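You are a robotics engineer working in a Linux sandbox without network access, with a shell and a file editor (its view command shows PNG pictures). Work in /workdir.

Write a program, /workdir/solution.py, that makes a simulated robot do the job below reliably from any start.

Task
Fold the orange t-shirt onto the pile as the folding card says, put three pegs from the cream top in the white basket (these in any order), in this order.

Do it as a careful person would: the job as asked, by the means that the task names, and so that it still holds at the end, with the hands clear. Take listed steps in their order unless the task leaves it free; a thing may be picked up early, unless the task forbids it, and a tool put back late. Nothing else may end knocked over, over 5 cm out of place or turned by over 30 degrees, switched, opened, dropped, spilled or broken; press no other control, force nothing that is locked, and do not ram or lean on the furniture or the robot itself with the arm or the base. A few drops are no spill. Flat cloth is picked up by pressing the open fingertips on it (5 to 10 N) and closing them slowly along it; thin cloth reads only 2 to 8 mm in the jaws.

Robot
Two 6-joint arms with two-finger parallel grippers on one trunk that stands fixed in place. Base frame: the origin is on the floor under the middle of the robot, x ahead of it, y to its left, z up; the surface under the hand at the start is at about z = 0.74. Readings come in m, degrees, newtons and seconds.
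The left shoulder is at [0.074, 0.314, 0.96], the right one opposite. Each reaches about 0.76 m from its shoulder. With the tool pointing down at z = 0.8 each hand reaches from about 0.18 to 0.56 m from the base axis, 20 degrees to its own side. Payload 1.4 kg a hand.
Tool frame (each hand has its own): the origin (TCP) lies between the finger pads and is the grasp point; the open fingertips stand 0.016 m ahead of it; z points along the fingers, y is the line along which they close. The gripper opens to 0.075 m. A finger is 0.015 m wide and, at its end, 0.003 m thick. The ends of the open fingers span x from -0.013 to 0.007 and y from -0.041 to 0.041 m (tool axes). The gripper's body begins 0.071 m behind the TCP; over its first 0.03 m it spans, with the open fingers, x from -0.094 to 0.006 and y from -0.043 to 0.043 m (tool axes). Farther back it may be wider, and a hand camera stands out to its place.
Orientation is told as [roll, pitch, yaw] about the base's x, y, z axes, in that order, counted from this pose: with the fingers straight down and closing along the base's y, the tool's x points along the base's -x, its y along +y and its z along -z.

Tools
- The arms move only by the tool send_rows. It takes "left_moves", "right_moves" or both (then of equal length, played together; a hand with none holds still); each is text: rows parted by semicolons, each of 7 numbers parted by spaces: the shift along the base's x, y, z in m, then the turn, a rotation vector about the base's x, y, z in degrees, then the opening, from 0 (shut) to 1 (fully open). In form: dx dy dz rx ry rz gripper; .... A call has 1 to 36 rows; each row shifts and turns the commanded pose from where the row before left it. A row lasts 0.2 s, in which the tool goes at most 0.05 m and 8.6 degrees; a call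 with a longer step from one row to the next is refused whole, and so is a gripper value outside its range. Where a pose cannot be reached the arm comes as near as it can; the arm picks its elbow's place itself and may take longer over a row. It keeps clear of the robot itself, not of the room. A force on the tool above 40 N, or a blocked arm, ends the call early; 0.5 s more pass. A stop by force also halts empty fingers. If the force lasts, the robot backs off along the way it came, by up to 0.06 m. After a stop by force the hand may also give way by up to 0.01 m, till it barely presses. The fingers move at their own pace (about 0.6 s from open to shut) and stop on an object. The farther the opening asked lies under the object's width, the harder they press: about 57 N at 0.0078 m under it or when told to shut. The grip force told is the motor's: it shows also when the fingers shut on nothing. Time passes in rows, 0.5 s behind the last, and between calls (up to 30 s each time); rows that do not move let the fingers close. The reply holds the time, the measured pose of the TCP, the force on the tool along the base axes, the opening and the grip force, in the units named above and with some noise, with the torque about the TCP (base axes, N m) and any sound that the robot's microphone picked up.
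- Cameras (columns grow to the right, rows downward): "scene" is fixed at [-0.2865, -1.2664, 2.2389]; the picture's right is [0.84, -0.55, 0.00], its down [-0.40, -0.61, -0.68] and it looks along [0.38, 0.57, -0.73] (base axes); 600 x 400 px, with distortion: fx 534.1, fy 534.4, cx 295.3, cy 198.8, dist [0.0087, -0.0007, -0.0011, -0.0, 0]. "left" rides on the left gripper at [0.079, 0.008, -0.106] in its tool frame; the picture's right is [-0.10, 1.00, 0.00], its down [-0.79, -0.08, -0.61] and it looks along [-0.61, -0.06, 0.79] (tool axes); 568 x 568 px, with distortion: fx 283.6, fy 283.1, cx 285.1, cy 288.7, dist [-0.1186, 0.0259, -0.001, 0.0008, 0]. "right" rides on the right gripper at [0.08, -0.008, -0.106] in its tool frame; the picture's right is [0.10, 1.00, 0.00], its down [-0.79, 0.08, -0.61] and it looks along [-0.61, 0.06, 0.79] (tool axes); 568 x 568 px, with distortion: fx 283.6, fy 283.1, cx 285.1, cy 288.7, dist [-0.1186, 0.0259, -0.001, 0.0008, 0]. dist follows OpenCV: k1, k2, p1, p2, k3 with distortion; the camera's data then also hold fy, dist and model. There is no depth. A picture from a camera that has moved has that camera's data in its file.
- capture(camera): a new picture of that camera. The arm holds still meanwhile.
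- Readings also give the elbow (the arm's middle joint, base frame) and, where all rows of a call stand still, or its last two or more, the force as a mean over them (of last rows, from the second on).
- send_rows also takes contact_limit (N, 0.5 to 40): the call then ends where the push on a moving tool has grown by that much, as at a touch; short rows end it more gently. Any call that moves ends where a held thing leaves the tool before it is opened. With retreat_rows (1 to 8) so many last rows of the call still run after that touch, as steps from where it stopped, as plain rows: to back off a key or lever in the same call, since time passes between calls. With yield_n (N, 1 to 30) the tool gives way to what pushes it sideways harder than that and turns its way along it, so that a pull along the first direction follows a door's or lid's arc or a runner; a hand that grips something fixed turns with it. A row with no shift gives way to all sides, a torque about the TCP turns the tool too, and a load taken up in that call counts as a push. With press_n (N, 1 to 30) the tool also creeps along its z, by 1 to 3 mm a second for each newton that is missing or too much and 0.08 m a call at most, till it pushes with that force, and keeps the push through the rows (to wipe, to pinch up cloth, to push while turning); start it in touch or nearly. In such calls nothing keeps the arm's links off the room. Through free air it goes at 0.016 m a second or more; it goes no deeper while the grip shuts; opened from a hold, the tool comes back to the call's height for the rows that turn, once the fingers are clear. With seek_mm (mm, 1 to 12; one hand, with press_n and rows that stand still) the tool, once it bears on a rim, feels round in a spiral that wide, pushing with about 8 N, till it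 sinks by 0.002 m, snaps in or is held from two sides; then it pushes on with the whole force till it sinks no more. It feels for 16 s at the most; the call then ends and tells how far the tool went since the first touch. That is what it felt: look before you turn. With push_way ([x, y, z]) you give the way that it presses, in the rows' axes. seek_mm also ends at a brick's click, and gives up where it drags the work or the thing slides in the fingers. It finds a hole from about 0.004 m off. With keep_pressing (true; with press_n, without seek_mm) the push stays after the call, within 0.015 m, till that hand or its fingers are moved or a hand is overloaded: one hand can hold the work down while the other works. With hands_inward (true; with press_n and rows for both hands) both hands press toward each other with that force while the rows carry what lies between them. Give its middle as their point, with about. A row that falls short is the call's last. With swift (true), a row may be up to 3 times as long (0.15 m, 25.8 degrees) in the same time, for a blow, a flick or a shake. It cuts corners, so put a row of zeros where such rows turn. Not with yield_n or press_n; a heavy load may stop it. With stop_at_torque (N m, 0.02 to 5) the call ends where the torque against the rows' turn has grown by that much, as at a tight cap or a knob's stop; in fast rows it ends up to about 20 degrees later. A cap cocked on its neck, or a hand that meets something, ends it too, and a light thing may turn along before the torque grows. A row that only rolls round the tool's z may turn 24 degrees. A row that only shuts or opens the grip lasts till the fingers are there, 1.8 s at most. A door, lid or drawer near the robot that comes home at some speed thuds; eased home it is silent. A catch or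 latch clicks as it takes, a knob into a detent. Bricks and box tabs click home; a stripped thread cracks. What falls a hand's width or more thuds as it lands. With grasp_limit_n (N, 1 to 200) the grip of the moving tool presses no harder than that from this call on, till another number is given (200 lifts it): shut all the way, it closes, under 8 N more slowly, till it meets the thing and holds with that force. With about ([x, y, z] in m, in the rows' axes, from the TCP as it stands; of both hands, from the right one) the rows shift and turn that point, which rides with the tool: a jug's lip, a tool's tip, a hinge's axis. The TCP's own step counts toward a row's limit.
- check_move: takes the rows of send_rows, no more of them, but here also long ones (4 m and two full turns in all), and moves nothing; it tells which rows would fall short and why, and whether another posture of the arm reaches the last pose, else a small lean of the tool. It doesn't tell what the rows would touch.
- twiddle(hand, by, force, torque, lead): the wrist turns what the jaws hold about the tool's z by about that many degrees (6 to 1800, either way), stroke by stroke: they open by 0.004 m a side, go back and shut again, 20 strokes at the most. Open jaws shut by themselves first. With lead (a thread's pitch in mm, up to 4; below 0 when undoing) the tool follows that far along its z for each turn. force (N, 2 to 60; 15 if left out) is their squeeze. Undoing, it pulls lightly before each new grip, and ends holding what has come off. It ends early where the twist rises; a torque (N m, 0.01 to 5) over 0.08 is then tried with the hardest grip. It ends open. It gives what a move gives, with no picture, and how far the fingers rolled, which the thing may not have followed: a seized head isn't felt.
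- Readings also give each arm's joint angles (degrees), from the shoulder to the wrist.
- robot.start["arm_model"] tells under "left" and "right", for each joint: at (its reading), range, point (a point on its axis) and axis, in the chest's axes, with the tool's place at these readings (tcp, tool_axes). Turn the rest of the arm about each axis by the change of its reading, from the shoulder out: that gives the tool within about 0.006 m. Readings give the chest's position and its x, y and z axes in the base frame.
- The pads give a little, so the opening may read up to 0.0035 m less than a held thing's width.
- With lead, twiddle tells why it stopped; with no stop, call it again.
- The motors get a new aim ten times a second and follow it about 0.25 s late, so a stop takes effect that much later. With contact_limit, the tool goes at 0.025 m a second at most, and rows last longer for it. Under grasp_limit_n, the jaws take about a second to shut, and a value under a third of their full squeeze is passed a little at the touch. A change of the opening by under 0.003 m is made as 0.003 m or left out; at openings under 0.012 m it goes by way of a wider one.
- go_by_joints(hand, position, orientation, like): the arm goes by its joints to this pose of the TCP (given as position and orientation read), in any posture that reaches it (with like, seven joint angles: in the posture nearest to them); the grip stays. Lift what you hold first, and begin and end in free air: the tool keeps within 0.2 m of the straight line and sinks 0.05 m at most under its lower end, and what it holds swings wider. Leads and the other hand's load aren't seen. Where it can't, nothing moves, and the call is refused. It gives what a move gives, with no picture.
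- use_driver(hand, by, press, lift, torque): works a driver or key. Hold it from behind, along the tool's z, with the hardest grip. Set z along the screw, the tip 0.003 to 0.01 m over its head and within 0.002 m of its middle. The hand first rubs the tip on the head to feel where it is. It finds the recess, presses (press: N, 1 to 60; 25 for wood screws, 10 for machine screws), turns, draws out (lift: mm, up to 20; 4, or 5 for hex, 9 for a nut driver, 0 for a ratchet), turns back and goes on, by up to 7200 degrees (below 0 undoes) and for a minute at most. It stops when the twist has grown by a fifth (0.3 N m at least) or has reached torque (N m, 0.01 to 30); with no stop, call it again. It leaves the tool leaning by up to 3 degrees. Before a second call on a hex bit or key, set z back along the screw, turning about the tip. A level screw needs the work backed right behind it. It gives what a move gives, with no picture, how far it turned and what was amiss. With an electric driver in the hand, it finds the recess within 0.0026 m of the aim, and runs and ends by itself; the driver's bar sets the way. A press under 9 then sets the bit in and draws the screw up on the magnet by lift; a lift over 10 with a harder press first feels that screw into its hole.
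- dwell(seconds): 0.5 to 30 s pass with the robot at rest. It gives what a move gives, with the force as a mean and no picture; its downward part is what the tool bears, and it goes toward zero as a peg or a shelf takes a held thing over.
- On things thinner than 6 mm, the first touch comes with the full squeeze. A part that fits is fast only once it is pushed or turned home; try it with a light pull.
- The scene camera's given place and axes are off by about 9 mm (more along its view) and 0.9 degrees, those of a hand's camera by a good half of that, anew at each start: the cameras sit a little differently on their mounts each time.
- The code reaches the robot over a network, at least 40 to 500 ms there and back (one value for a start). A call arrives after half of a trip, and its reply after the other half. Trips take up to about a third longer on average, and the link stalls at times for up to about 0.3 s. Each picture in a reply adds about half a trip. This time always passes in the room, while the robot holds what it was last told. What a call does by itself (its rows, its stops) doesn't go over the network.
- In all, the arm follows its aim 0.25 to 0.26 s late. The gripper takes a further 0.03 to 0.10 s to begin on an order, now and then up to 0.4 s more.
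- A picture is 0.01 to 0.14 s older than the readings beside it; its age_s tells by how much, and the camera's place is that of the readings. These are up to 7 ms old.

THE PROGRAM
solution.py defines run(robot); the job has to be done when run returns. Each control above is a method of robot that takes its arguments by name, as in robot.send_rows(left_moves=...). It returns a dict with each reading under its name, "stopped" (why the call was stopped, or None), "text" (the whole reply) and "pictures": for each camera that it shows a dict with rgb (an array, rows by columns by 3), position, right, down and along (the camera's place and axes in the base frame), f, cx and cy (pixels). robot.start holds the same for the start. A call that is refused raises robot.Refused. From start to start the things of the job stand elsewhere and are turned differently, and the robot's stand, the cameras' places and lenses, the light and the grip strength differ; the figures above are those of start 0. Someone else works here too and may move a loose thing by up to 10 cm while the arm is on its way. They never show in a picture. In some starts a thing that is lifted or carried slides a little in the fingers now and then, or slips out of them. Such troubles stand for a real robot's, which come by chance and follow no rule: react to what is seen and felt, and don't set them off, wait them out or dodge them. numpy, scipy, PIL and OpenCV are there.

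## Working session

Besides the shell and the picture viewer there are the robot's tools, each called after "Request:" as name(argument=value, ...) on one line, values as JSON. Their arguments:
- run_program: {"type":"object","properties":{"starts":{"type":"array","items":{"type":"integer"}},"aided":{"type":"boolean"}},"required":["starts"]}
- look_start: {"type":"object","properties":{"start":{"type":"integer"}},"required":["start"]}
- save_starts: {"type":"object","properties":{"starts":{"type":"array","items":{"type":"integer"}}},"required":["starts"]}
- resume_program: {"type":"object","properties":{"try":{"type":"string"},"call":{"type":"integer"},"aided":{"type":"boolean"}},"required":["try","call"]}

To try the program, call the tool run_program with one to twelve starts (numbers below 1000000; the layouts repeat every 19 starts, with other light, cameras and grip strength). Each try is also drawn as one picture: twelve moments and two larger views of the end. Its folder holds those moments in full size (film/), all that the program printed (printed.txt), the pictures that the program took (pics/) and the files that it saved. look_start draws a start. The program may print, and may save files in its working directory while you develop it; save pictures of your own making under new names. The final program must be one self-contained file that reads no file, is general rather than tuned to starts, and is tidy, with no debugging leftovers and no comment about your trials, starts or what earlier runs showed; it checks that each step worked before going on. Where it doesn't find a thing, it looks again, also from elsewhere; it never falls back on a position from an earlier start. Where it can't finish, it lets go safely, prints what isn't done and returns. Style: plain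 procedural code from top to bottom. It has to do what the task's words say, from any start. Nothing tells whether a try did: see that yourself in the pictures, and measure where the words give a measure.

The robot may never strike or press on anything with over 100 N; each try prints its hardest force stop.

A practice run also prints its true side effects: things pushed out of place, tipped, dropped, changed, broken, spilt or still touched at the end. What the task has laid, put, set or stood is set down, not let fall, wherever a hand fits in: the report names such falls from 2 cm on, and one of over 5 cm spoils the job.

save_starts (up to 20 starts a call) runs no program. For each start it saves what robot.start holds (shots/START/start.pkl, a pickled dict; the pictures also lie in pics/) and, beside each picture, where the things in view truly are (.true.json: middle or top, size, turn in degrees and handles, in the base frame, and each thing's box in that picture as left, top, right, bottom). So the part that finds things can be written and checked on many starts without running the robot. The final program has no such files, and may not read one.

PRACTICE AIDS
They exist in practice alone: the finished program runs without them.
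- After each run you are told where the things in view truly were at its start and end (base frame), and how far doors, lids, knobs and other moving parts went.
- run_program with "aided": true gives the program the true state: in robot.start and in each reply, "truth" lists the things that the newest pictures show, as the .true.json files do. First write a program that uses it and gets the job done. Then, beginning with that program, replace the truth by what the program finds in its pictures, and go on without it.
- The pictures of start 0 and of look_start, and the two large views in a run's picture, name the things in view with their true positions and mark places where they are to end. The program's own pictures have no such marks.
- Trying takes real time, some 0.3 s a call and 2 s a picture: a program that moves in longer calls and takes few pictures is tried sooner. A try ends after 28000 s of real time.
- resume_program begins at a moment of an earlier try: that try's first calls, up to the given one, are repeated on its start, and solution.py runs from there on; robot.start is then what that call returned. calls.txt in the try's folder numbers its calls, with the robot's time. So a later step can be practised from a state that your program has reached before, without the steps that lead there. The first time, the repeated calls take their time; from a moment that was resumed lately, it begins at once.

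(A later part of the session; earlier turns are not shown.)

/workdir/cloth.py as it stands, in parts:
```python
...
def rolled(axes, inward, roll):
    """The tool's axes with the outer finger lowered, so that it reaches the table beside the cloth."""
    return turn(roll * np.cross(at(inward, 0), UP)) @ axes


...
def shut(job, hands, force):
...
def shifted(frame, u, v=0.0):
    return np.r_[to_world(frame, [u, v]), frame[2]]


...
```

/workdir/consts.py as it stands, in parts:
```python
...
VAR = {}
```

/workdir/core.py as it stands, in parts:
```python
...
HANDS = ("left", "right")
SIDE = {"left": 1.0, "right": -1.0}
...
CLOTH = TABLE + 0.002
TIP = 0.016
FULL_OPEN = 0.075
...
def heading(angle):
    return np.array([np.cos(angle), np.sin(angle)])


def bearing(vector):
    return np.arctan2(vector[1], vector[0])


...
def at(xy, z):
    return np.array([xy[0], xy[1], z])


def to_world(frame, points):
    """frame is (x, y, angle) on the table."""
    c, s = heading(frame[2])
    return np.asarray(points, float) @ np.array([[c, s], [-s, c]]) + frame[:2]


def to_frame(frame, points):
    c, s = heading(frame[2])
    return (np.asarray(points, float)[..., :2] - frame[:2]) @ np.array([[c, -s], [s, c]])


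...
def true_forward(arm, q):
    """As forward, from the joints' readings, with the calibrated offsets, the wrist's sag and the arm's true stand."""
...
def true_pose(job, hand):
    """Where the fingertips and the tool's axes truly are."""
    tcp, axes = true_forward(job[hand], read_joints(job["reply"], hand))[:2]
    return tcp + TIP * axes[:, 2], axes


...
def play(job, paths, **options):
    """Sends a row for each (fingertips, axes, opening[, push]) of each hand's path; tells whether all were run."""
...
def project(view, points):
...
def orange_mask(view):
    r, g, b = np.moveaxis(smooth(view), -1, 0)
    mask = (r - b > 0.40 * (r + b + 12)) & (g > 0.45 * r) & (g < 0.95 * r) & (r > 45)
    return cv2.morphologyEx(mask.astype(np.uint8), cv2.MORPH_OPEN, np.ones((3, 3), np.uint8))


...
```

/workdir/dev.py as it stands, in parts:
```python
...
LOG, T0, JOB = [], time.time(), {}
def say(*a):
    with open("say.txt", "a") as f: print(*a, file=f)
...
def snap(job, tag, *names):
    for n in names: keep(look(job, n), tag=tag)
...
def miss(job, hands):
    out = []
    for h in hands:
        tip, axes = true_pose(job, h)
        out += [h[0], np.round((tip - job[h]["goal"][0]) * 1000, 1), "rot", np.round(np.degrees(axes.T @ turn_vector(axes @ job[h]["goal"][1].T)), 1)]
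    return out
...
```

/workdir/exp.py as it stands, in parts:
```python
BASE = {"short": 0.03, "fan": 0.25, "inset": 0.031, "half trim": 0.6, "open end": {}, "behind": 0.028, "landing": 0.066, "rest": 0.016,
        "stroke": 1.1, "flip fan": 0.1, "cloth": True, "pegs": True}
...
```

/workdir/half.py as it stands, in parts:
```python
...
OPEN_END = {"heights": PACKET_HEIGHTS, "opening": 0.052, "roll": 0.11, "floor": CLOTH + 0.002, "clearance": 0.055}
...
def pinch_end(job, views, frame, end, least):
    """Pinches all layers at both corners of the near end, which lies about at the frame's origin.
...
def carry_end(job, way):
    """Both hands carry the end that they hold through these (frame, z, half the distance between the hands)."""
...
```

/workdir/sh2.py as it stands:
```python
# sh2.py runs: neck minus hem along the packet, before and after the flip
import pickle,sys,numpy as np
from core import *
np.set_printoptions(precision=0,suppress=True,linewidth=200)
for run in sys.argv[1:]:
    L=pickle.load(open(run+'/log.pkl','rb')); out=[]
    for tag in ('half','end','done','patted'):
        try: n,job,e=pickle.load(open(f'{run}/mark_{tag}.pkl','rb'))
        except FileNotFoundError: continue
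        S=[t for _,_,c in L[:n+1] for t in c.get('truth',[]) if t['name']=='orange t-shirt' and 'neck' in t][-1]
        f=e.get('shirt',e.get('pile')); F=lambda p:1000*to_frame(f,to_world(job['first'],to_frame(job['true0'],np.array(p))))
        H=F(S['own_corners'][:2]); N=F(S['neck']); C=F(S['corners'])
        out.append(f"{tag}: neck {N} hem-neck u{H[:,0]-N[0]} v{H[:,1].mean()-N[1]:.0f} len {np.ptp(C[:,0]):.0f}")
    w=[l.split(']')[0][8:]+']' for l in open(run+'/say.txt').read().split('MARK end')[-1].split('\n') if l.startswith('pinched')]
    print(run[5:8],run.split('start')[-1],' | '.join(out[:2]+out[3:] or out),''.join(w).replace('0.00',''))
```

```bash
cd /workdir && cat > fl.py <<'E'
# fl.py runs: the shirt through the flip, in the true pile's frame
import pickle,sys,numpy as np
from core import *
np.set_printoptions(precision=0,suppress=True,linewidth=220)
for run in sys.argv[1:]:
    L=pickle.load(open(run+'/log.pkl','rb')); print(run)
    n0=pickle.load(open(f'{run}/mark_end.pkl','rb'))[0]; n,job,e=pickle.load(open(f'{run}/mark_patted.pkl','rb')); f=e['pile']; last=None
    F=lambda p:np.round(1000*np.c_[to_frame(f,to_world(job['first'],to_frame(job['true0'],np.array(p)))),np.array(p)[:,2]-.782]).astype(int)
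    for k in range(n0,n+1):
        S=[t for t in L[k][2].get('truth',[]) if t['name']=='orange t-shirt' and 'neck' in t]
        if not S or 'left_width' not in L[k][2] or S[0]==last: continue
        S=last=S[0]; job['reply']=L[k][2]; T=np.array([true_pose(job,h)[0] for h in HANDS]); T=np.round(1000*np.c_[to_frame(f,T),T[:,2]-.782]).astype(int)
        if T[0,2]<60 and T[0,1]>150 and S['neck'][2]<.775: continue
        C=F(S['corners']); C=C[np.argsort(C[:,0])]
        print(k,'tips',*T,'neck',F([S['neck']])[0],'hem',*F(S['own_corners'][:2]),'C',*C,round(1000*(S['top_z']-.782)))
E
python3 fl.py runs/026_start30 runs/026_start46 runs/026_start70 runs/025_start39 | sed -E 's/ +/ /g; s/\[ /[/g'; diff old/xfer_025.py xfer.py | sed -n '/turn_over/,$p' | head -5; sed -n '/^def turn_over/,/^def /p' old/xfer_025.py; cat old/exp_025.py | head -12; sed -n '/^def end_grasp/,/^def within/p' old/half_025.py
```

```text
runs/026_start30
111 tips [-8 324 207] [-48 212 209] neck [-76 266 200] hem [-42 310 212] [-56 231 205] C [-75 196 173] [-34 167 40] [-29 346 169] [43 330 56] 238
114 tips [-142 63 157] [-143 -61 161] neck [-183 -16 153] hem [-166 34 160] [-156 -46 155] C [-166 -86 100] [-165 75 104] [-130 -103 -12] [-104 78 -2] 189
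115 tips [65 61 23] [65 -61 20] neck [42 -13 42] hem [43 38 36] [51 -48 22] C [-95 -93 4] [-94 95 8] [68 -90 9] [71 86 19] 52
116 tips [120 67 52] [119 -65 58] neck [77 -7 6] hem [115 22 26] [120 -40 11] C [-95 -93 3] [-93 94 7] [119 -82 -5] [123 86 4] 39
120 tips [-64 511 200] [-75 -17 53] neck [78 -5 5] hem [115 21 26] [119 -40 11] C [-96 -93 4] [-94 95 6] [118 -82 -5] [123 86 3] 31
121 tips [-65 511 199] [67 45 50] neck [80 -6 6] hem [115 18 25] [120 -40 11] C [-95 -92 3] [-94 95 6] [118 -82 -6] [123 86 3] 30
runs/026_start46
120 tips [61 308 208] [46 195 207] neck [29 242 218] hem [43 289 225] [28 215 225] C [29 170 165] [53 336 199] [71 164 46] [103 330 62] 241
123 tips [-139 63 162] [-140 -59 160] neck [-164 -8 167] hem [-158 42 175] [-164 -36 177] C [-162 -82 130] [-153 89 151] [-121 -85 -3] [-104 88 13] 192
124 tips [65 58 22] [62 -59 19] neck [40 -17 29] hem [48 33 34] [45 -44 41] C [-101 -86 11] [-95 100 8] [59 -86 5] [62 90 47] 52
125 tips [124 65 53] [118 -65 56] neck [83 -16 15] hem [98 28 17] [91 -36 20] C [-102 -86 10] [-95 100 7] [89 -92 7] [108 87 8] 41
129 tips [5 510 200] [-72 -15 55] neck [84 -16 14] hem [98 28 17] [93 -36 18] C [-102 -85 11] [-96 101 6] [89 -93 5] [108 87 7] 41
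130 tips [4 510 199] [74 47 55] neck [85 -17 12] hem [98 28 16] [91 -33 18] C [-106 -82 9] [-96 101 6] [88 -93 5] [108 87 6] 38
runs/026_start70
107 tips [-19 300 207] [-30 199 210] neck [-48 238 204] hem [-55 243 222] [-51 226 223] C [-60 181 213] [-29 329 175] [22 186 51] [26 328 68] 242
110 tips [-143 55 158] [-137 -53 161] neck [-148 -17 155] hem [-164 -8 166] [-155 -27 176] C [-161 -76 166] [-151 77 113] [-104 78 26] [-87 -59 15] 190
111 tips [61 53 19] [67 -54 22] neck [53 -16 18] hem [36 -8 34] [47 -27 34] C [-95 -61 17] [-64 92 13] [65 83 14] [67 -81 9] 52
112 tips [120 59 50] [121 -61 55] neck [96 -20 20] hem [109 -16 25] [111 -22 18] C [-95 -61 15] [-63 92 14] [107 -85 5] [124 62 18] 40
116 tips [-61 495 201] [-74 -16 58] neck [94 -20 18] hem [109 -17 24] [111 -22 18] C [-97 -60 15] [-64 95 13] [107 -85 5] [125 62 16] 34
117 tips [-62 496 201] [68 45 54] neck [92 -23 17] hem [110 -18 23] [111 -23 17] C [-98 -59 14] [-64 95 13] [107 -85 3] [126 61 17] 34
runs/025_start39
127 tips [8 326 207] [-25 197 209] neck [-42 269 207] hem [-40 299 213] [-36 223 205] C [-41 181 211] [-17 348 203] [7 178 61] [64 340 66] 238
130 tips [-139 69 161] [-144 -67 162] neck [-170 -2 161] hem [-173 28 167] [-157 -47 160] C [-155 -90 167] [-144 94 158] [-122 -86 14] [-87 81 25] 193
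132 tips [68 65 24] [61 -68 20] neck [37 -3 30] hem [35 28 36] [48 -49 25] C [-95 -77 12] [-71 101 19] [63 -93 4] [65 93 11] 51
134 tips [123 73 59] [123 -73 61] neck [79 5 45] hem [116 12 14] [113 -47 12] C [-93 -75 15] [-69 102 9] [106 95 46] [112 -89 -5] 59
135 tips [3 200 124] [123 -73 61] neck [109 4 18] hem [116 12 11] [113 -46 10] C [-94 -76 10] [-70 102 7] [112 97 14] [112 -89 -6] 37
142 tips [-92 414 206] [-73 -14 62] neck [108 3 18] hem [116 12 11] [113 -46 9] C [-94 -76 9] [-72 102 5] [111 97 13] [112 -89 -6] 32
143 tips [-92 415 206] [73 47 62] neck [108 3 17] hem [116 12 11] [113 -47 9] C [-95 -74 4] [-72 102 5] [112 97 11] [112 -89 -5] 30
<     turn_over(job, packet)
<     profile(job, "before")  # dev
<     park(job, ["left"])
<     stage("done")  # dev
<     look_at_pile(job)  # dev
def turn_over(job, packet):
    """Lifts the packet by the corners of its open end and lays it on the pile, fold first, so that its print comes up."""
    stage("end")
    frame, edges = open_end(job, packet)
    frame = ahead(frame, np.mean(list(edges.values())))
    opening, hang = VAR["opening"], VAR["hang"]
    pinch(job, dict.fromkeys(HANDS, VAR["least"]), lambda hand, attempt: end_grasp(
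        job, hand, frame, edges[hand] - np.mean(list(edges.values())) + opening / 2 - 0.005, LANE, opening + 0.004 * attempt, VAR["roll"]),
        CLOTH + 0.002, 0.055)
    first, last = held_at(job, frame), ahead(job["pile"], -0.1145 - VAR["behind"])
    v, top, high = LANE + VAR["spread"], PILE_TOP + hang, PILE_TOP + 0.205
    carry_end(job, [(ahead(first, 0.3 * z), CLOTH + z, LANE + VAR["spread"] * min(z / 0.1, 1)) for z in np.linspace(0.016, high - CLOTH, 11)])
    say("hanging", [job["reply"][hand + "_width"] for hand in HANDS], [job["reply"][hand + "_gripper_force"] for hand in HANDS])
    snap(job, "hanging", "right", "left")
    carry_end(job, [(step, high, v) for step in frames_between(held_at(job, frame), last, CENTRE)[1:]]
              + [(last, z, v) for z in np.linspace(high, top, 4)])
    say("over", *miss(job, HANDS))
    snap(job, "over", "right")
    carry_end(job, arch(last, 0.1145 + VAR["behind"] + VAR["landing"], top, PILE_TOP + VAR["rest"], v, VAR["flip power"]))
    say("landed", *miss(job, HANDS), true_on_pile())
    snap(job, "landed", "right")
    let_go(job, {hand: VAR["stroke"] * heading(last[2] + SIDE[hand] * VAR["flip fan"]) for hand in HANDS}, VAR["release"])


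def pat(job, hand, frame, spots, floor):


BASE = {"h": 0.18, "short": 0.03, "power": 2.5, "fan": 0.25, "brush": False, "turn lean": 0.32, "opening": 0.05, "least": 0.005,
        "roll": 0.13, "hang": 0.16, "behind": 0.028, "spread": 0.003, "landing": 0.066, "rest": 0.016, "flip power": 1.8, "stroke": 1.1,
        "flip fan": 0.1, "release": 0.33, "cloth": True, "pegs": False}
VARIANTS = {39: {"brush": True}, 59: {"brush": True, "roll": 0.09}, 81: {"brush": True, "opening": 0.058}, 66: {"roll": 0.17},
            52: {"opening": 0.058}}


def run(robot):
    job = begin(robot)
    VAR.update(BASE, **VARIANTS.get(start_number(), {}))
def end_grasp(job, hand, frame, u, v, opening, roll):
    """A pinch of all layers at this hand's corner of the cloth's near end, leaning no more than the reach asks."""
    poses = [side_by_side(frame, u, CLOTH, lean, v)[hand] for lean in np.arange(0.46, 0.78, 0.04)]
    poses = [(tip, rolled(axes, heading(frame[2]), roll)) for tip, axes in poses]
    tip, axes = within_reach(job, hand, *max(poses, key=lambda pose: min(inverse(job[hand], *pose)[1], 0.07)))
    return tip[:2], axes, opening


def held_at(job, frame):
    """The frame moved ahead to where the hands are."""
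    return ahead(frame, np.mean([to_frame(frame, true_pose(job, hand)[0])[0] for hand in HANDS]))


def carry_end(job, way):
    """Both hands carry the end that they hold through these (frame, z, half the distance between the hands)."""
    paths = {hand: [] for hand in HANDS}
    for i, (frame, z, v) in enumerate(way, 1):
        for hand, (tip, axes) in side_by_side(frame, 0.0, z, 0.46, v).items():
            axes = between(job[hand]["goal"] + (0,), (tip, axes, 0), min(i / 4, 1))[1]
            roll, (least, most) = inverse(job[hand], tip, axes)[0][5], job[hand]["range"][5]
            axes = turn((np.clip(roll, least + 0.09, most - 0.09) - roll) * true_forward(job[hand], inverse(job[hand], tip, axes)[0])[3][5]) @ axes
            paths[hand].append(within_reach(job, hand, tip, axes, 0.7) + (0.0,))
    if not (carry(job, paths) and holding(job, HANDS)):
        raise Trouble("the hands could not carry the t-shirt's end")


def arch(frame, span, top, bottom, v, power):
    """A way for carry_end that leads so far ahead and falls ever more steeply."""
    return [(ahead(frame, share * span), bottom + (top - bottom) * (1 - share ** power), v)
            for share in np.sin(np.linspace(0, 1.2, 15)[1:]) / np.sin(1.2)]


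def half_fold(job, strip, width):
    """Lifts the hem, which draws the collar nearer, and lays it over the shoulders; returns the packet's frame."""
    v, height = np.clip(width / 2 - 0.022, 0.059, 0.072), VAR["h"]
    pinch(job, dict.fromkeys(HANDS, 0.0024),
          lambda hand, attempt: end_grasp(job, hand, strip, HEM_GRIP[0] + 0.002 * attempt, v, 0.044, 0.06))
    hem = held_at(job, strip)
    carry_end(job, [(hem, CLOTH + z, v + 0.02 * z) for z in np.linspace(0.014, height, 8)])
    collar = np.minimum(STRIP[:, 0], np.roll(STRIP[:, 0], -1)) > 0.4
    views = [look(job, hand) for hand in HANDS]
    keep(*views, tag="up")
    drawn, agreeing = track(views, ahead(strip, 0.064 - height), STRIP, collar, STRIP_HEIGHTS)
    neck = to_frame(hem, to_world(drawn, NECK))[0]
    say("NECK", to_frame(strip, to_world(drawn, NECK)), agreeing)
    carry_end(job, arch(hem, neck - VAR["short"], CLOTH + height, CLOTH + 0.017, v + 0.004, VAR["power"]))
    say("half end", *miss(job, HANDS))
    let_go(job, {hand: heading(strip[2] + SIDE[hand] * VAR["fan"]) for hand in HANDS})
    if VAR["brush"]:
        tip, axes = side_by_side(hem, neck - VAR["short"] - 0.012, CLOTH + 0.015, 0.46, 0.0)["right"]
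        aside = within_reach(job, "left", job["left"]["goal"][0] + [-0.08, 0.1, 0.1], job["left"]["goal"][1])
        move(job, (FAST, {"left": aside + (None,), "right": within_reach(job, "right", tip + 0.045 * UP, axes) + (None,)}),
             (0.015, {"right": within_reach(job, "right", tip, axes) + (None,)}))
        say("brush", *miss(job, ["right"]))
        let_go(job, {"right": 1.2 * heading(strip[2])})
    return ahead(hem, neck - 0.09)
```

```bash
cd /workdir && cat vh.py; python3 - <<'E'
import pickle,collections
for r in ('025_start39','026_start30'):
    S=pickle.load(open(f'/workdir/runs/{r}/shots.pkl','rb')); print(collections.Counter((t,v['name']) for t,v in S))
E
python3 vh.py v/b.png 4 480 over:right,landed:right,before:left,after:left runs/025_start39 runs/025_start55; H=.14 python3 ctop.py v/a.png 4 0.0006 done runs/025_start39 runs/025_start55 runs/026_start30 runs/026_start46
```

```text
# vh.py out cols size tag:cam[:idx],... runs : raw shots; scene shots are cropped around the pile
import pickle,sys,cv2,numpy as np
from core import *
T=[];nc,N=int(sys.argv[2]),int(sys.argv[3])
for run in sys.argv[5:]:
    S=pickle.load(open(run+'/shots.pkl','rb'))
    for sp in sys.argv[4].split(','):
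        tag,cam,i=(sp.split(':')+['',''])[:3]
        V=[v for t,v in S if t==tag and (not cam or v['name']==cam)]
        if not V: T.append(np.zeros((N,N,3),np.uint8)); continue
        v=V[min(int(i or -1),len(V)-1)]; im=v['rgb']
        if v['name']=='scene':
            c=project(v,np.array([[.38,-.1,.85]]))[0].astype(int); im=cv2.getRectSubPix(np.ascontiguousarray(im),(160,160),(float(c[0]),float(c[1])))
        im=cv2.resize(np.ascontiguousarray(im),(N,N),interpolation=cv2.INTER_CUBIC if im.shape[0]<N else cv2.INTER_AREA); cv2.putText(im,run.split('start')[-1]+' '+tag,(3,13),0,0.45,(0,255,255),1); T.append(im)
while len(T)%nc: T.append(T[0]*0)
cv2.imwrite(sys.argv[1],np.vstack([np.hstack(T[i:i+nc]) for i in range(0,len(T),nc)])[:,:,::-1])
Counter({('home', 'right'): 5, ('around', 'left'): 4, ('around', 'right'): 4, ('drawn', 'right'): 2, ('flat', 'left'): 1, ('flat', 'right'): 1, ('near', 'left'): 1, ('near', 'right'): 1, ('slid', 'left'): 1, ('slid', 'right'): 1, ('far', 'left'): 1, ('far', 'right'): 1, ('turned', 'left'): 1, ('turned', 'right'): 1, ('up', 'left'): 1, ('up', 'right'): 1, ('packet', 'left'): 1, ('packet', 'right'): 1, ('round0', 'left'): 1, ('round0', 'right'): 1, ('round1', 'left'): 1, ('round1', 'right'): 1, ('pile', 'right'): 1, ('drawn', 'left'): 1, ('end', 'left'): 1, ('end', 'right'): 1, ('hanging', 'right'): 1, ('hanging', 'left'): 1, ('over', 'right'): 1, ('landed', 'right'): 1, ('before', 'left'): 1, ('done', 'right'): 1, ('patted', 'right'): 1, ('after', 'left'): 1})
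Counter({('pegs', 'left'): 6, ('peg', 'left'): 6, ('pegs', 'right'): 4, ('home', 'right'): 3, ('basket', 'left'): 3, ('around', 'left'): 2, ('around', 'right'): 2, ('drawn', 'right'): 2, ('peg', 'right'): 2, ('flat', 'left'): 1, ('flat', 'right'): 1, ('near', 'left'): 1, ('near', 'right'): 1, ('slid', 'left'): 1, ('slid', 'right'): 1, ('far', 'left'): 1, ('far', 'right'): 1, ('turned', 'left'): 1, ('turned', 'right'): 1, ('up', 'left'): 1, ('up', 'right'): 1, ('packet', 'left'): 1, ('packet', 'right'): 1, ('round0', 'left'): 1, ('round0', 'right'): 1, ('round1', 'left'): 1, ('round1', 'right'): 1, ('pile', 'right'): 1, ('drawn', 'left'): 1, ('end', 'left'): 1, ('end', 'right'): 1, ('hanging', 'right'): 1, ('hanging', 'left'): 1, ('done', 'right'): 1, ('patted', 'right'): 1})
```

View /workdir/v/b.png

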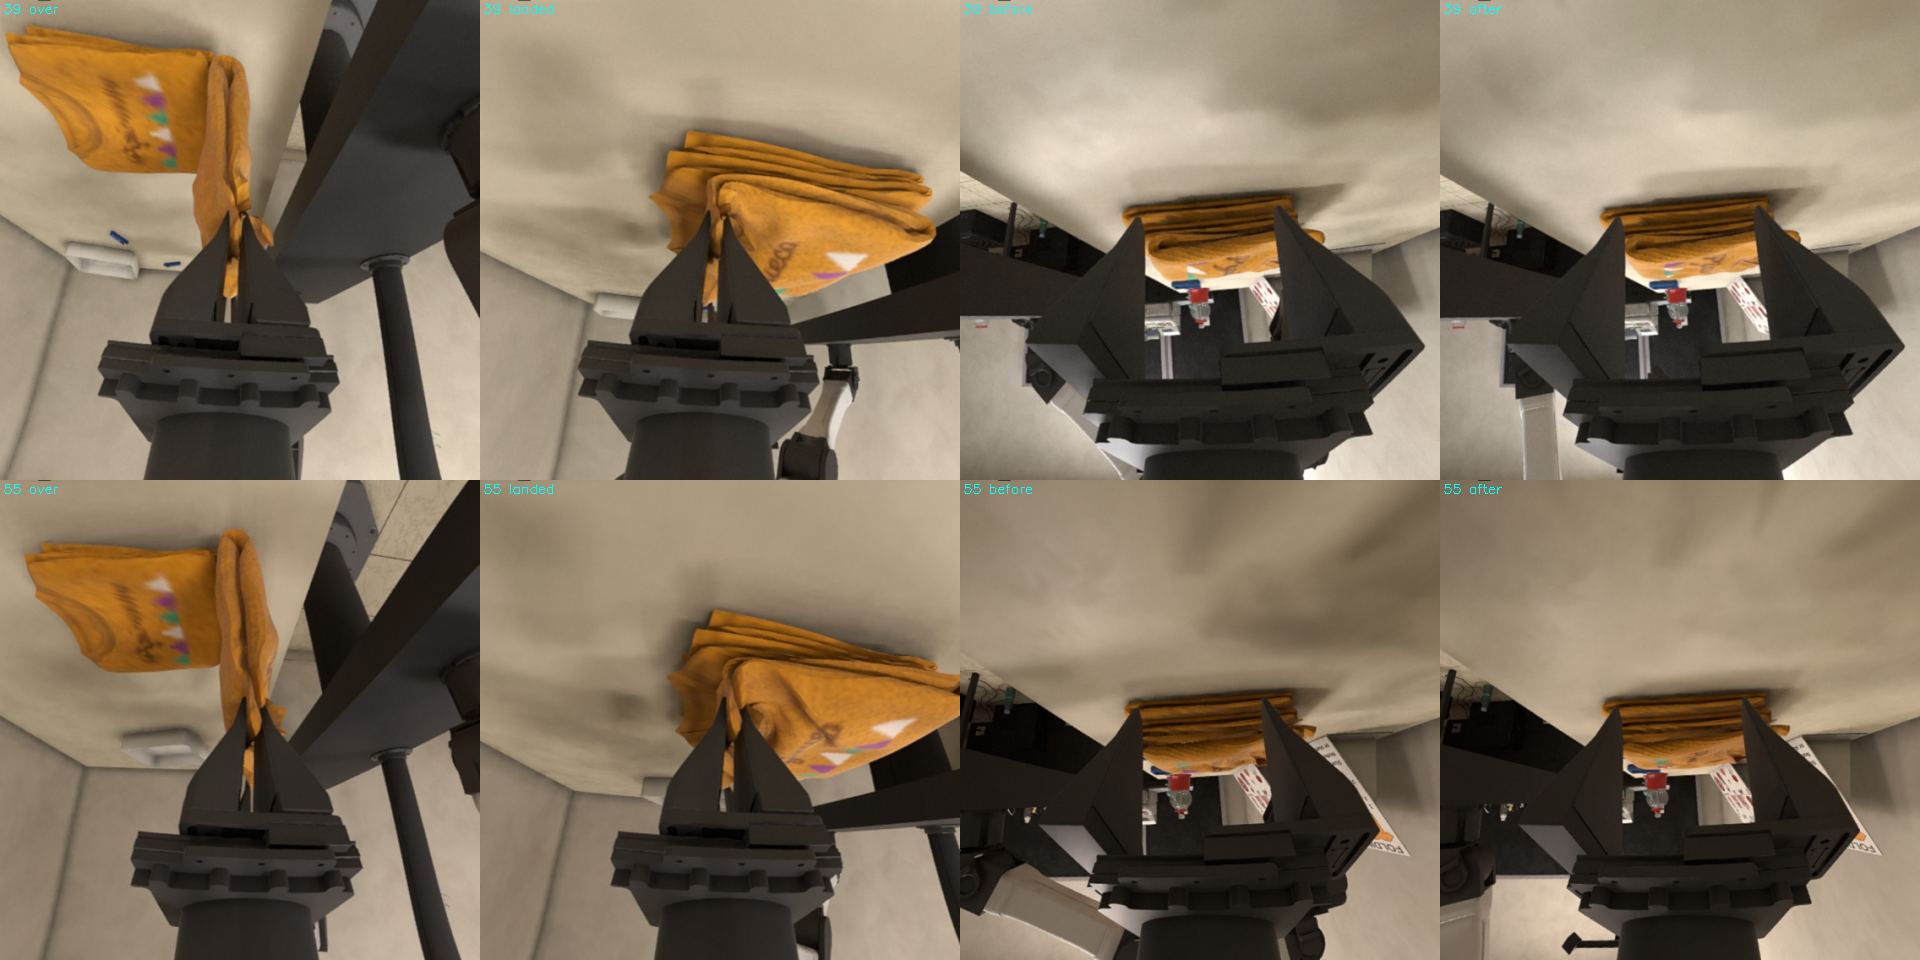

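View /workdir/v/a.png

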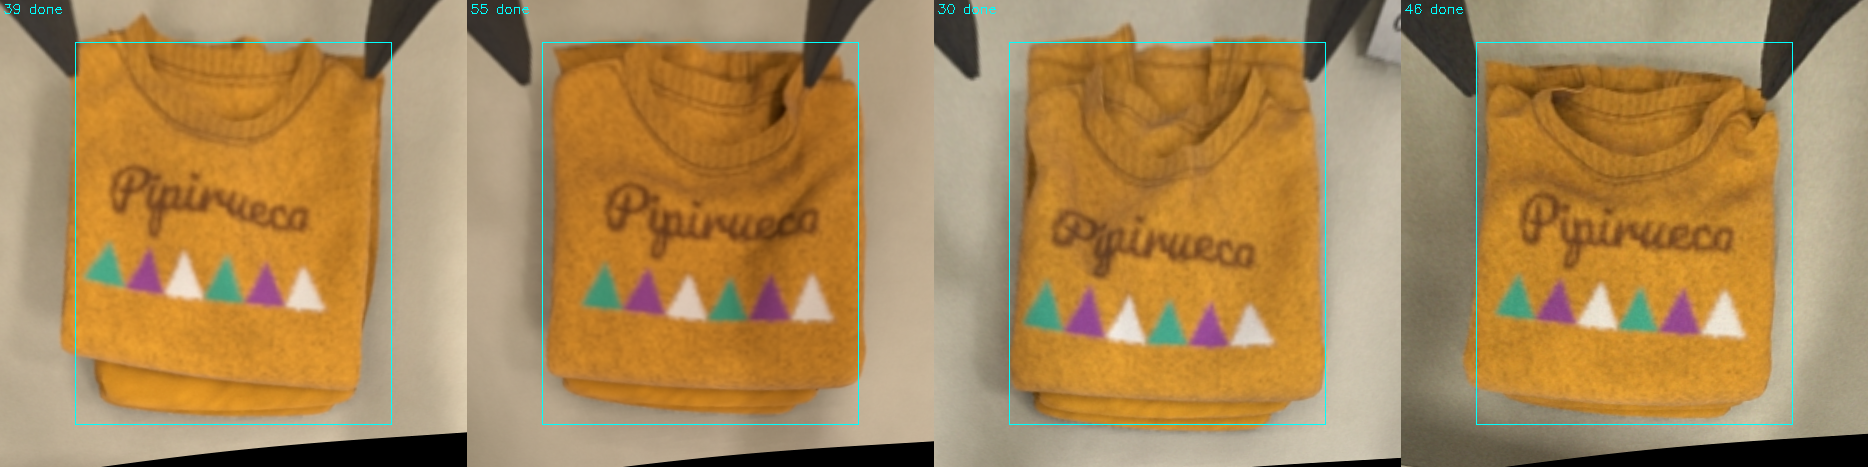

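```bash
cd /workdir && cat > ep.py <<'E'
# ep.py runs: the two fingertips' heights and forces at each open-end pinch
import pickle,sys,numpy as np
from core import *
np.set_printoptions(precision=0,suppress=True,linewidth=220)
for run in sys.argv[1:]:
    L=pickle.load(open(run+'/log.pkl','rb'))
    try: n0=pickle.load(open(f'{run}/mark_drawn.pkl','rb'))[0]; n,job,e=pickle.load(open(f'{run}/mark_end.pkl','rb'))
    except FileNotFoundError: continue
    f=e['shirt']+[0,0,np.pi]; f[:2]-=.1*heading(f[2]); print(run[5:8],run.split('start')[-1],'at',np.round(f*1000))
    for k in range(n0,min(n+22,len(L))):
        name,kw,r=L[k]
        if kw.get('grasp_limit_n')!=50: continue
        for h in HANDS:
            if h+'_moves' not in kw: continue
            out=[]
            for j in (k-1,k):
                job['reply']=L[j][2]; tip,ax=true_pose(job,h); w=L[j][2][h+'_width']; d=ax[:,1]*np.sign(ax[:2,1]@heading(f[2]))*w/2
                out+=[np.r_[to_frame(f,tip-d)[0],(tip-d)[2]-.74,to_frame(f,tip+d)[0],(tip+d)[2]-.74]*1000 if j<k else np.r_[to_frame(f,tip),tip[2]-.74]*1000, np.round(L[j][2][h+'_force'][2])]
            S=[t for t in L[k-1][2]['truth'] if t['name']=='orange t-shirt'][0]; S2=[t for t in r['truth'] if t['name']=='orange t-shirt'][0]
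            F=lambda p:1000*to_frame(f,to_world(job['first'],to_frame(job['true0'],np.array(p))))
            hem=lambda S:sorted(F(S['own_corners'][:2]),key=lambda p:-SIDE[h]*p[1])[0][0]
            print('  ',h[0],'outer u z, inner u z',*out,'W',r[h+'_width']*1000,'neck %.0f>%.0f hem %.0f>%.0f'%(F(S['neck'])[0],F(S2['neck'])[0],hem(S),hem(S2)))
E
python3 ep.py runs/025_start{39,55,59,66} runs/026_start* | sed -E 's/ +/ /g; s/\[ /[/g; s/outer u z, inner u z//; s/\.0 / /g; s/\.([] ])/\1/g; s/(W [0-9]\.[0-9])[0-9]*/\1/'
```

```text
025 39 at [267 94 6105]
 l  [-7 3 41 8] 8 [17 69 5] 7 W 3.1 neck -0>-5 hem 2>-13
 r  [-5 4 43 10] 13 [25 -65 9] 10 W 6.4 neck -0>-5 hem -2>11
 l  [-10 4 43 10] 9 [14 70 5] 9 W 3.6 neck -10>-10 hem -12>-21
 l  [-10 5 47 10] 9 [14 70 6] 8 W 4.8 neck -13>-10 hem -18>-22
025 55 at [270 33 6154]
 l  [-6 3 43 9] 7 [27 66 8] 9 W 4.2 neck 4>4 hem -5>3
 r  [-7 3 42 9] 11 [23 -68 8] 13 W 6.8 neck 4>4 hem 3>8
 l  [-9 3 44 11] 15 [25 71 7] 11 W 4.2 neck 9>3 hem 2>3
 l  [-10 3 48 14] 13 [22 70 7] 10 W 7 neck 1>1 hem -3>6
025 59 at [281 -37 6177]
 l  [-5 2 44 6] 8 [17 67 2] 8 W 3.2 neck 4>-5 hem -2>-16
 r  [-8 2 44 6] 7 [24 -77 5] 8 W 6.4 neck 4>-5 hem 4>-5
 l  [-9 2 44 6] 8 [-3 69 1] 13 W 3 neck -6>-13 hem -19>-30
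 l  [-10 3 48 3] 8 [10 70 1] 9 W 3 neck -12>-15 hem -28>-30
 l  [-13 3 49 1] 6 [19 69 2] 8 W 7.4 neck -14>-14 hem -29>-28
025 66 at [264 67 6242]
 l  [-12 6 37 14] 17 [17 61 9] 11 W 3.4 neck -2>-2 hem 2>-6
 r  [-1 5 48 13] 13 [17 -75 6] 13 W 2.8 neck -2>-2 hem 18>15
 l  [-17 5 36 13] 19 [12 63 8] 14 W 4.2 neck -9>-15 hem -2>-12
 r  [-3 4 50 11] 11 [17 -78 6] 12 W 2.5 neck -9>-15 hem 19>14
 l  [-20 5 37 14] 21 [6 64 7] 15 W 3.4 neck -8>-22 hem 1>-17
 r  [-5 5 52 10] 12 [20 -77 6] 12 W 2.8 neck -8>-22 hem 21>18
 l  [-21 5 40 15] 20 [8 61 7] 12 W 4.8 neck -15>-19 hem 0>-15
 r  [-6 5 55 9] 10 [25 -77 6] 11 W 4.5 neck -15>-19 hem 32>23
026 25 at [282 100 6027]
 l  [-6 6 46 10] 11 [27 61 9] 10 W 4.3 neck 3>3 hem -2>12
 r  [-9 3 43 8] 9 [25 -59 8] 10 W 6.1 neck 3>3 hem 7>5
 l  [-5 5 50 11] 13 [30 59 9] 14 W 4.3 neck 9>9 hem 16>17
 l  [-5 5 54 14] 12 [29 57 9] 12 W 5.4 neck 7>8 hem 11>13
026 30 at [276 130 6254]
 l  [-7 2 44 7] 6 [25 60 6] 8 W 6.8 neck 7>-1 hem -2>-2
 r  [-8 5 44 10] 11 [23 -58 9] 11 W 6.1 neck 7>-1 hem -4>15
026 46 at [266 69 6333]
 l  [-14 3 38 8] 5 [15 62 6] 8 W 4.2 neck -3>-6 hem 9>-0
 r  [-16 2 36 7] 11 [16 -62 5] 9 W 6.5 neck -3>-6 hem 3>-2
 l  [-13 2 43 8] 6 [20 62 6] 8 W 7.4 neck -2>0 hem 6>10
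026 53 at [285 -33 6388]
 l  [-9 4 42 9] 10 [24 60 9] 12 W 5.6 neck 8>6 hem -3>4
 r  [-8 4 44 8] 6 [24 -64 7] 10 W 7.7 neck 8>6 hem -3>20
026 70 at [264 5 6380]
 l  [-3 3 49 8] 9 [24 61 5] 9 W 6.1 neck -1>13 hem 12>1
 r  [-13 3 39 8] 10 [23 -47 8] 9 W 5.4 neck -1>13 hem -1>0
026 71 at [295 -14 6404]
 l  [-10 3 41 8] 10 [18 63 5] 9 W 4.8 neck 4>12 hem -4>-14
 r  [-5 6 46 11] 13 [31 -61 11] 10 W 7.6 neck 4>12 hem 2>26
 l  [-11 3 45 9] 10 [18 64 5] 10 W 4.6 neck 10>8 hem -9>-19
 l  [-10 3 49 9] 9 [20 62 5] 8 W 5.3 neck 6>3 hem -15>-16
```

```bash
cd /workdir && ls runs/026_start30/ runs/026_start30/pics | head -40; ls runs/026_start30/pics | wc -l; grep -n "MARK end" -A6 runs/026_start30/say.txt | cut -c1-200; python3 - <<'E'
import pickle
L=pickle.load(open('/workdir/runs/026_start30/log.pkl','rb'))
print(L[106][0], L[106][2]['text'][:1500])
E
```

```text
runs/026_start30/:
calls.txt
film
film.png
log.pkl
mark_done.pkl
mark_drawn.pkl
mark_end.pkl
mark_far.pkl
mark_half.pkl
mark_home.pkl
mark_near.pkl
mark_patted.pkl
mark_round0.pkl
mark_round1.pkl
mark_slid.pkl
mark_survey.pkl
mark_turned.pkl
pics
printed.txt
say.txt
shots.pkl
solution.py

runs/026_start30/pics:
000_left.json
000_left.png
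000_right.json
000_right.png
000_scene.json
000_scene.png
002_left.json
002_left.png
003_right.json
003_right.png
006_left.json
006_left.png
007_right.json
007_right.png
008_scene.json
140
159:MARK end call 105
160-  line 1 (0.0, 0.1) 51
161-  line -1 (0.0, 0.1) 54
162-WIDTH [0.1806 0.1848] [-0.0004 -0.0003]
163-END 0.060358494530614995 {'left': array([-5.9566, -1.0588,  0.6587]), 'right': array([-2.9186, -1.019 ,  0.2858])}
164-  #106 send_rows [] t=184.0 wall=1607 stop=None | l [0.2871, 0.1974, 0.7767] F[0.5, 1.5, 1.8] w0.0509 0.0 | r [0.2897, 0.0486, 0.7816] F[-0.1, 0.1, 1.7] w0.052 0.0
165-above l [-1.9  1.6 -0.9] rot [ 0.8  0.7 -0.2] r [-1.4 -4.4 -0.1] rot [0.  0.9 0.3]
send_rows t: 184.0
left_position: [0.2871, 0.1974, 0.7767]
left_orientation: [2.8, -25.9, -94.1]
left_force: [0.5, 1.5, 1.8]
left_moment: [0.07, 0.04, 0.04]
left_width: 0.0509
left_gripper_force: 0.0
left_joint angles: [17.3, 10.5, 0.0, 146.2, 14.0, 65.6, -74.1]
left_elbow: [0.1249, 0.2799, 1.22]
right_position: [0.2897, 0.0486, 0.7816]
right_orientation: [-10.1, -22.6, 92.3]
right_force: [-0.1, 0.1, 1.7]
right_moment: [-0.04, 0.01, -0.05]
right_width: 0.052
right_gripper_force: 0.0
right_joint angles: [58.2, 32.5, 0.0, 112.3, 10.9, 86.2, -31.3]
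right_elbow: [0.1449, -0.162, 1.183]
left joints allow a turn about the tool's z of: [40.0, -210.0]
right joints allow a turn about the tool's z of: [150.0, -80.0]
chest position: [0.0001, 0.0, 0.9601]
chest axes: [[1.0, 0.0, 0.0], [0.0, 1.0, 0.0], [0.0, 0.0, 1.0]]
```

```bash
cd /workdir && cat > hg.py <<'E'
# hg.py runs: the hanging packet seen from each hand, drawn on the upright plane v=+-.09
import pickle,sys,numpy as np,cv2
from core import *
T=[]
for run in sys.argv[1:]:
    S=pickle.load(open(run+'/shots.pkl','rb')); V={v['name']:v for t,v in S if t=='hanging'}
    if len(V)<2: continue
    job=pickle.load(open(f'{run}/mark_end.pkl','rb'))[1]; tips={}
    for h in HANDS:
        tcp,ax=true_forward(job[h],V[h]['q'])[:2]; tips[h]=tcp+TIP*ax[:,2]
    mid=(tips['left']+tips['right'])/2; f=np.r_[mid[:2],bearing(tips['left']-tips['right'])-np.pi/2]
    for h in HANDS:
        u,z=np.meshgrid(np.arange(-.12,.12,.0011),np.arange(.03,-.27,-.0011))
        P=np.dstack([to_world(f,np.stack([u,0*u+SIDE[h]*.09],-1)),mid[2]+z]); px=project(V[h],P).astype(np.float32)
        im=cv2.remap(V[h]['rgb'],px[...,0],px[...,1],cv2.INTER_LINEAR)
        cv2.line(im,(0,int(.195/.0011)),(30,int(.195/.0011)),(0,255,255)); cv2.line(im,(109,0),(109,300),(0,255,255))
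        m=cv2.remap(orange_mask(V[h]),px[...,0],px[...,1],cv2.INTER_NEAREST)
        n,lab=cv2.connectedComponents(m); k=lab[int(.11/.0011),60:190]; k=np.bincount(k[k>0]).argmax(); low=z[lab==k].min()
        cv2.putText(im,run.split('start')[-1]+' '+h+' %.0f'%(low*1000),(3,265),0,0.5,(0,255,255),1); T.append(im)
while len(T)%8: T.append(T[0]*0)
cv2.imwrite('v/a.png',np.vstack([np.hstack(T[i:i+8]) for i in range(0,len(T),8)])[:,:,::-1])
E
python3 hg.py runs/025_start{39,55,59,66} runs/026_start* runs/024_start{22,26}
```

```text
Traceback (most recent call last):
  File "/workdir/hg.py", line 10, in <module>
    tcp,ax=true_forward(job[h],V[h]['q'])[:2]; tips[h]=tcp+TIP*ax[:,2]
                               ~^^^
KeyError: 'left'
```

View /workdir/v/a.png

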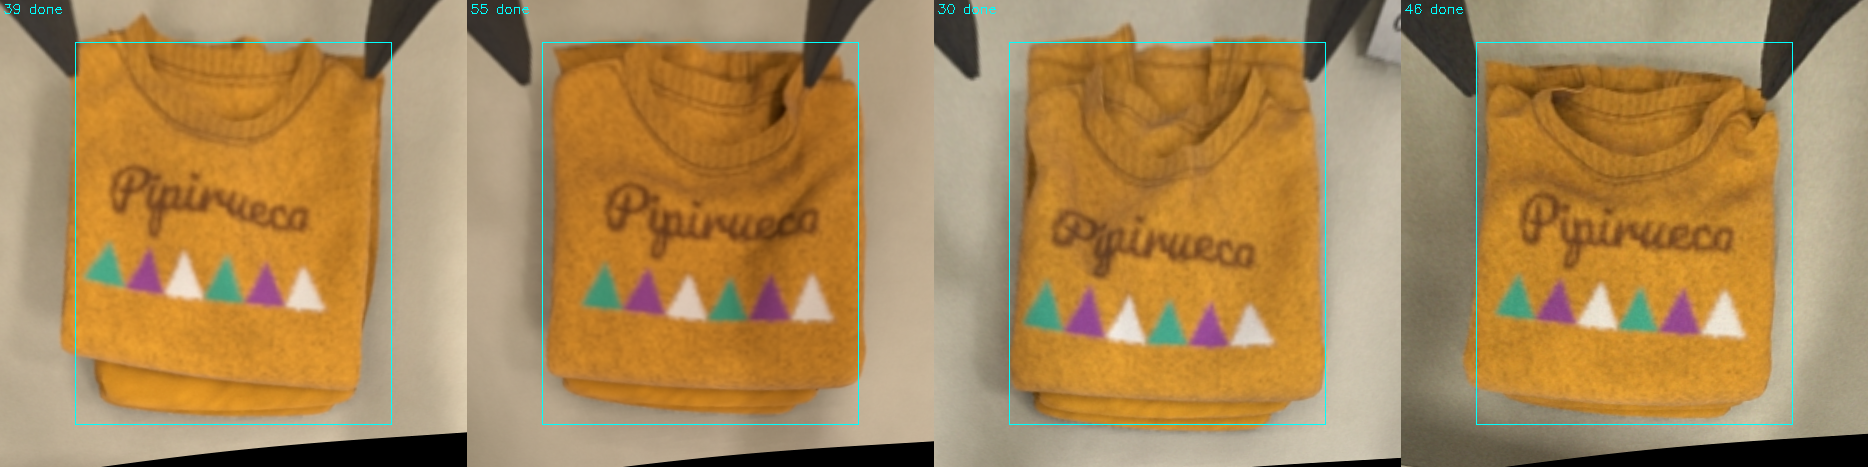

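```bash
cd /workdir && python3 hg.py runs/025_start{39,55,59,66} runs/026_start* 2>&1 | tail -3; python3 -c "
import pickle
print(pickle.load(open('/workdir/runs/025_start39/mark_end.pkl','rb'))[1].keys())"
```

```text
dict_keys(['scene_mount', 'tried', 'left', 'right', 'first', 'edge', 'true0', 'pile', 'basket', 'pegs', 'others'])
```

View /workdir/v/a.png

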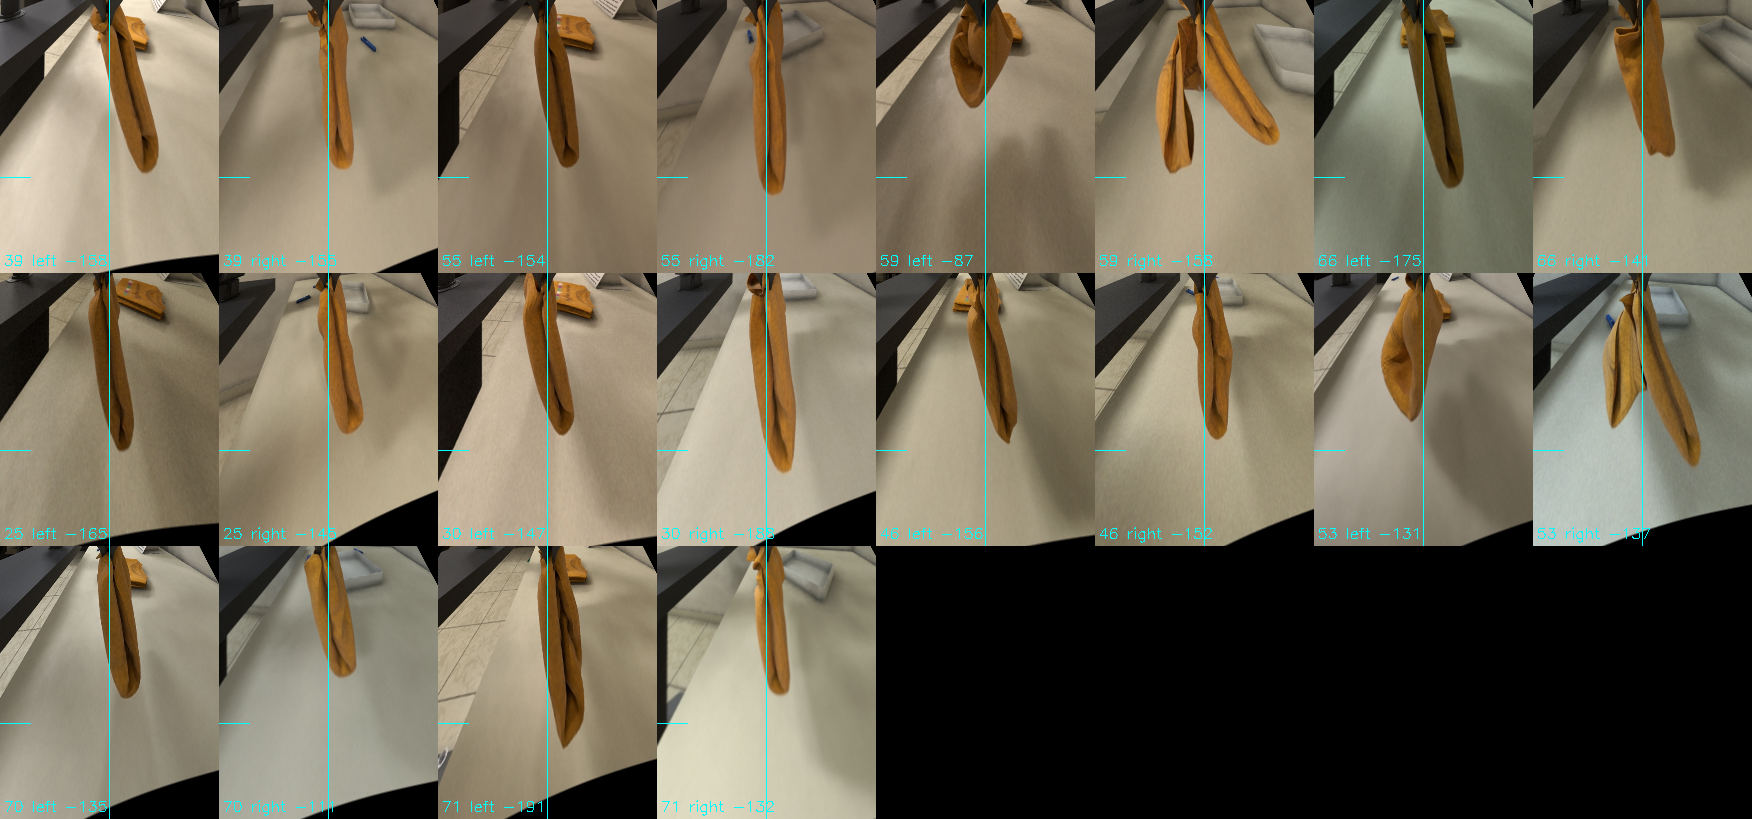

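```bash
cd /workdir
cat > rbuild.sh <<'E'
cat core.py consts.py cloth.py see.py fold.py half.py xfer.py pegs.py exp.py $1 dev.py > solution.py
E
cat > r1.py <<'E'

import json
def resume(robot, folder, tag):
    n, job, extra = pickle.load(open(f"/workdir/runs/{folder}/mark_{tag}.pkl", "rb"))
    old = pickle.load(open(f"/workdir/runs/{folder}/log.pkl", "rb"))[:n + 1]
    LOG[:0] = old
    job["robot"], job["reply"] = robot, [r for _, _, r in old if "left_width" in r][-1]
    views = [v for t, v in pickle.load(open(f"/workdir/runs/{folder}/shots.pkl", "rb")) if t == tag][-2:]
    return job, extra, views


def shut_on_cloth(job, hands):
    goals = {hand: job[hand]["goal"] for hand in hands}
    w = job[hands[0]]["grip"] * FULL_OPEN
    inward = {hand: goals[hand][1][:2, 1] * np.sign(goals[hand][1][0, 1]) for hand in hands}
    if VAR["film"]: snap(job, "film", *hands)
    for part in VAR["steps"]:
        play(job, {hand: [(goals[hand][0] + at(VAR["advance"] * (w - o) / 2 * inward[hand], 0),
                           rolled(goals[hand][1], inward[hand], min(VAR["roll"] * (w / o - 1), VAR["ramp"])), o / FULL_OPEN, VAR["force"])
                          for o in part] for hand in hands})
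        say("step", part[-1], *miss(job, hands), [job["reply"][hand + "_force"] for hand in hands])
        if VAR["film"]: snap(job, "film", *hands)
    shut(job, hands, 50)
    snap(job, "film", *hands)


def run(robot):
    VAR.update(BASE, **json.load(open("/workdir/var.json")))
    say("variant", VAR)
    job, extra, views = resume(robot, VAR["from"], "end")
    global PINCH_FORCE
    PINCH_FORCE = VAR["force"]
    first, aside, v = pinch_end(job, views, shifted(extra["shirt"], 0.1) - [0, 0, np.pi], dict(OPEN_END, roll=VAR["roll"], opening=VAR["opening"]), 0.0013)
    carry_end(job, [(shifted(first, 0.3 * z), CLOTH + z, v + 0.03 * z) for z in np.linspace(0.016, 0.06, 3)])
    say("low", [job["reply"][hand + "_width"] for hand in HANDS])
    snap(job, "film", *HANDS)
E
cat > film.py <<'E'
# film.py runs: the pictures of the closing, turned so that the fingers point down; the robot is on the left
import pickle,sys,cv2,numpy as np
R=[]
for run in sys.argv[1:]:
    S=pickle.load(open(run+'/shots.pkl','rb'))
    for h in ('left','right'):
        T=[]
        for t,v in S:
            if t=='film' and v['name']==h:
                im=v['rgb'][130:380,160:410][::-1]; im=np.ascontiguousarray(im if h=='left' else im[:,::-1]); im=cv2.convertScaleAbs(im,alpha=1.25)
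                cv2.putText(im,run[5:8]+h,(3,13),0,0.45,(0,255,255),1); T.append(im)
        R.append(np.hstack(T))
if R[0].shape[1]<=750: R=[np.hstack(R[i:i+2]) for i in range(0,len(R),2)]
W=max(r.shape[1] for r in R)
cv2.imwrite('v/a.png',np.vstack([np.pad(r,((0,0),(0,W-r.shape[1]),(0,0))) for r in R])[:,:,::-1])
E
echo '{"from":"026_start46","film":true,"steps":[[0.047,0.042],[0.037,0.032],[0.027,0.022],[0.017,0.013]],"advance":0,"ramp":0,"roll":0.11,"opening":0.052,"force":7}' > var.json
sh rbuild.sh r1.py; python3 -c "import solution"; grep "MARK" runs/026_start46/say.txt; sed -n '108,116p' runs/026_start46/calls.txt | cut -c1-100
```

```text
MARK survey call 25
MARK near call 38
MARK slid call 46
MARK far call 54
MARK turned call 62
MARK half call 75
MARK round0 call 83
MARK round1 call 91
MARK drawn call 104
MARK end call 107
MARK done call 128
MARK patted call 132
MARK home call 148
108 216.8 s send_rows
109 218.7 s send_rows
110 224.6 s send_rows
111 225.7 s send_rows
112 227.1 s send_rows
113 229.0 s send_rows
114 230.2 s send_rows
115 231.9 s send_rows
116 233.7 s send_rows
```

Request:
resume_program(try="026_start46", call=107, aided=true)

```text
start 46: the program ran to its end; ended at 246 s after 22 calls; force stops 0; side effects: shirt pile was pushed out of place; prize shirt is still touched; picture: runs/027_start46/film.png
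truly, at the start (base frame, m): orange t-shirt middle [0.465, 0.008, 0.742], its own corners (two of the hem, then the upper outer ends) [[0.289, 0.233, 0.742], [0.622, 0.247, 0.742], [0.722, -0.096, 0.743], [0.218, -0.117, 0.743]], the middle of its top edge [0.474, -0.194, 0.742], 100% lying open; peg middle [0.415, 0.588, 0.746], turned -40.0 degrees; white basket top [0.421, 0.401, 0.744], turned -86.0 degrees; peg middle [0.446, -0.617, 0.746], turned -135.0 degrees; peg middle [0.249, 0.39, 0.746], turned 150.0 degrees; folded orange t-shirt middle [0.38, -0.346, 0.771], turned -76.0 degrees; folded orange t-shirt middle [0.379, -0.337, 0.75], turned -78.0 degrees; blue scrap tray middle [0.28, -0.61, 0.751], turned -90.0 degrees; white basket middle [0.421, 0.401, 0.765], turned -86.0 degrees; folding card middle [0.7, -0.368, 0.881], turned -91.0 degrees; new wheel middle [0.265, -0.745, 0.75], turned -90.0 degrees
truly, at the end (base frame, m): orange t-shirt middle [0.375, 0.08, 0.764], its own corners (two of the hem, then the upper outer ends) [[0.29, 0.12, 0.804], [0.295, 0.03, 0.815], [0.34, 0.069, 0.781], [0.359, 0.052, 0.753]], the middle of its top edge [0.287, 0.057, 0.802], 23% lying open; peg middle [0.415, 0.588, 0.746], turned -40.0 degrees; peg middle [0.446, -0.617, 0.746], turned -135.0 degrees; peg middle [0.249, 0.39, 0.746], turned 150.0 degrees; folded orange t-shirt middle [0.364, -0.174, 0.771], turned -82.0 degrees; folded orange t-shirt middle [0.364, -0.17, 0.75], turned -85.0 degrees; white basket middle [0.421, 0.401, 0.765], turned -86.0 degrees
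```

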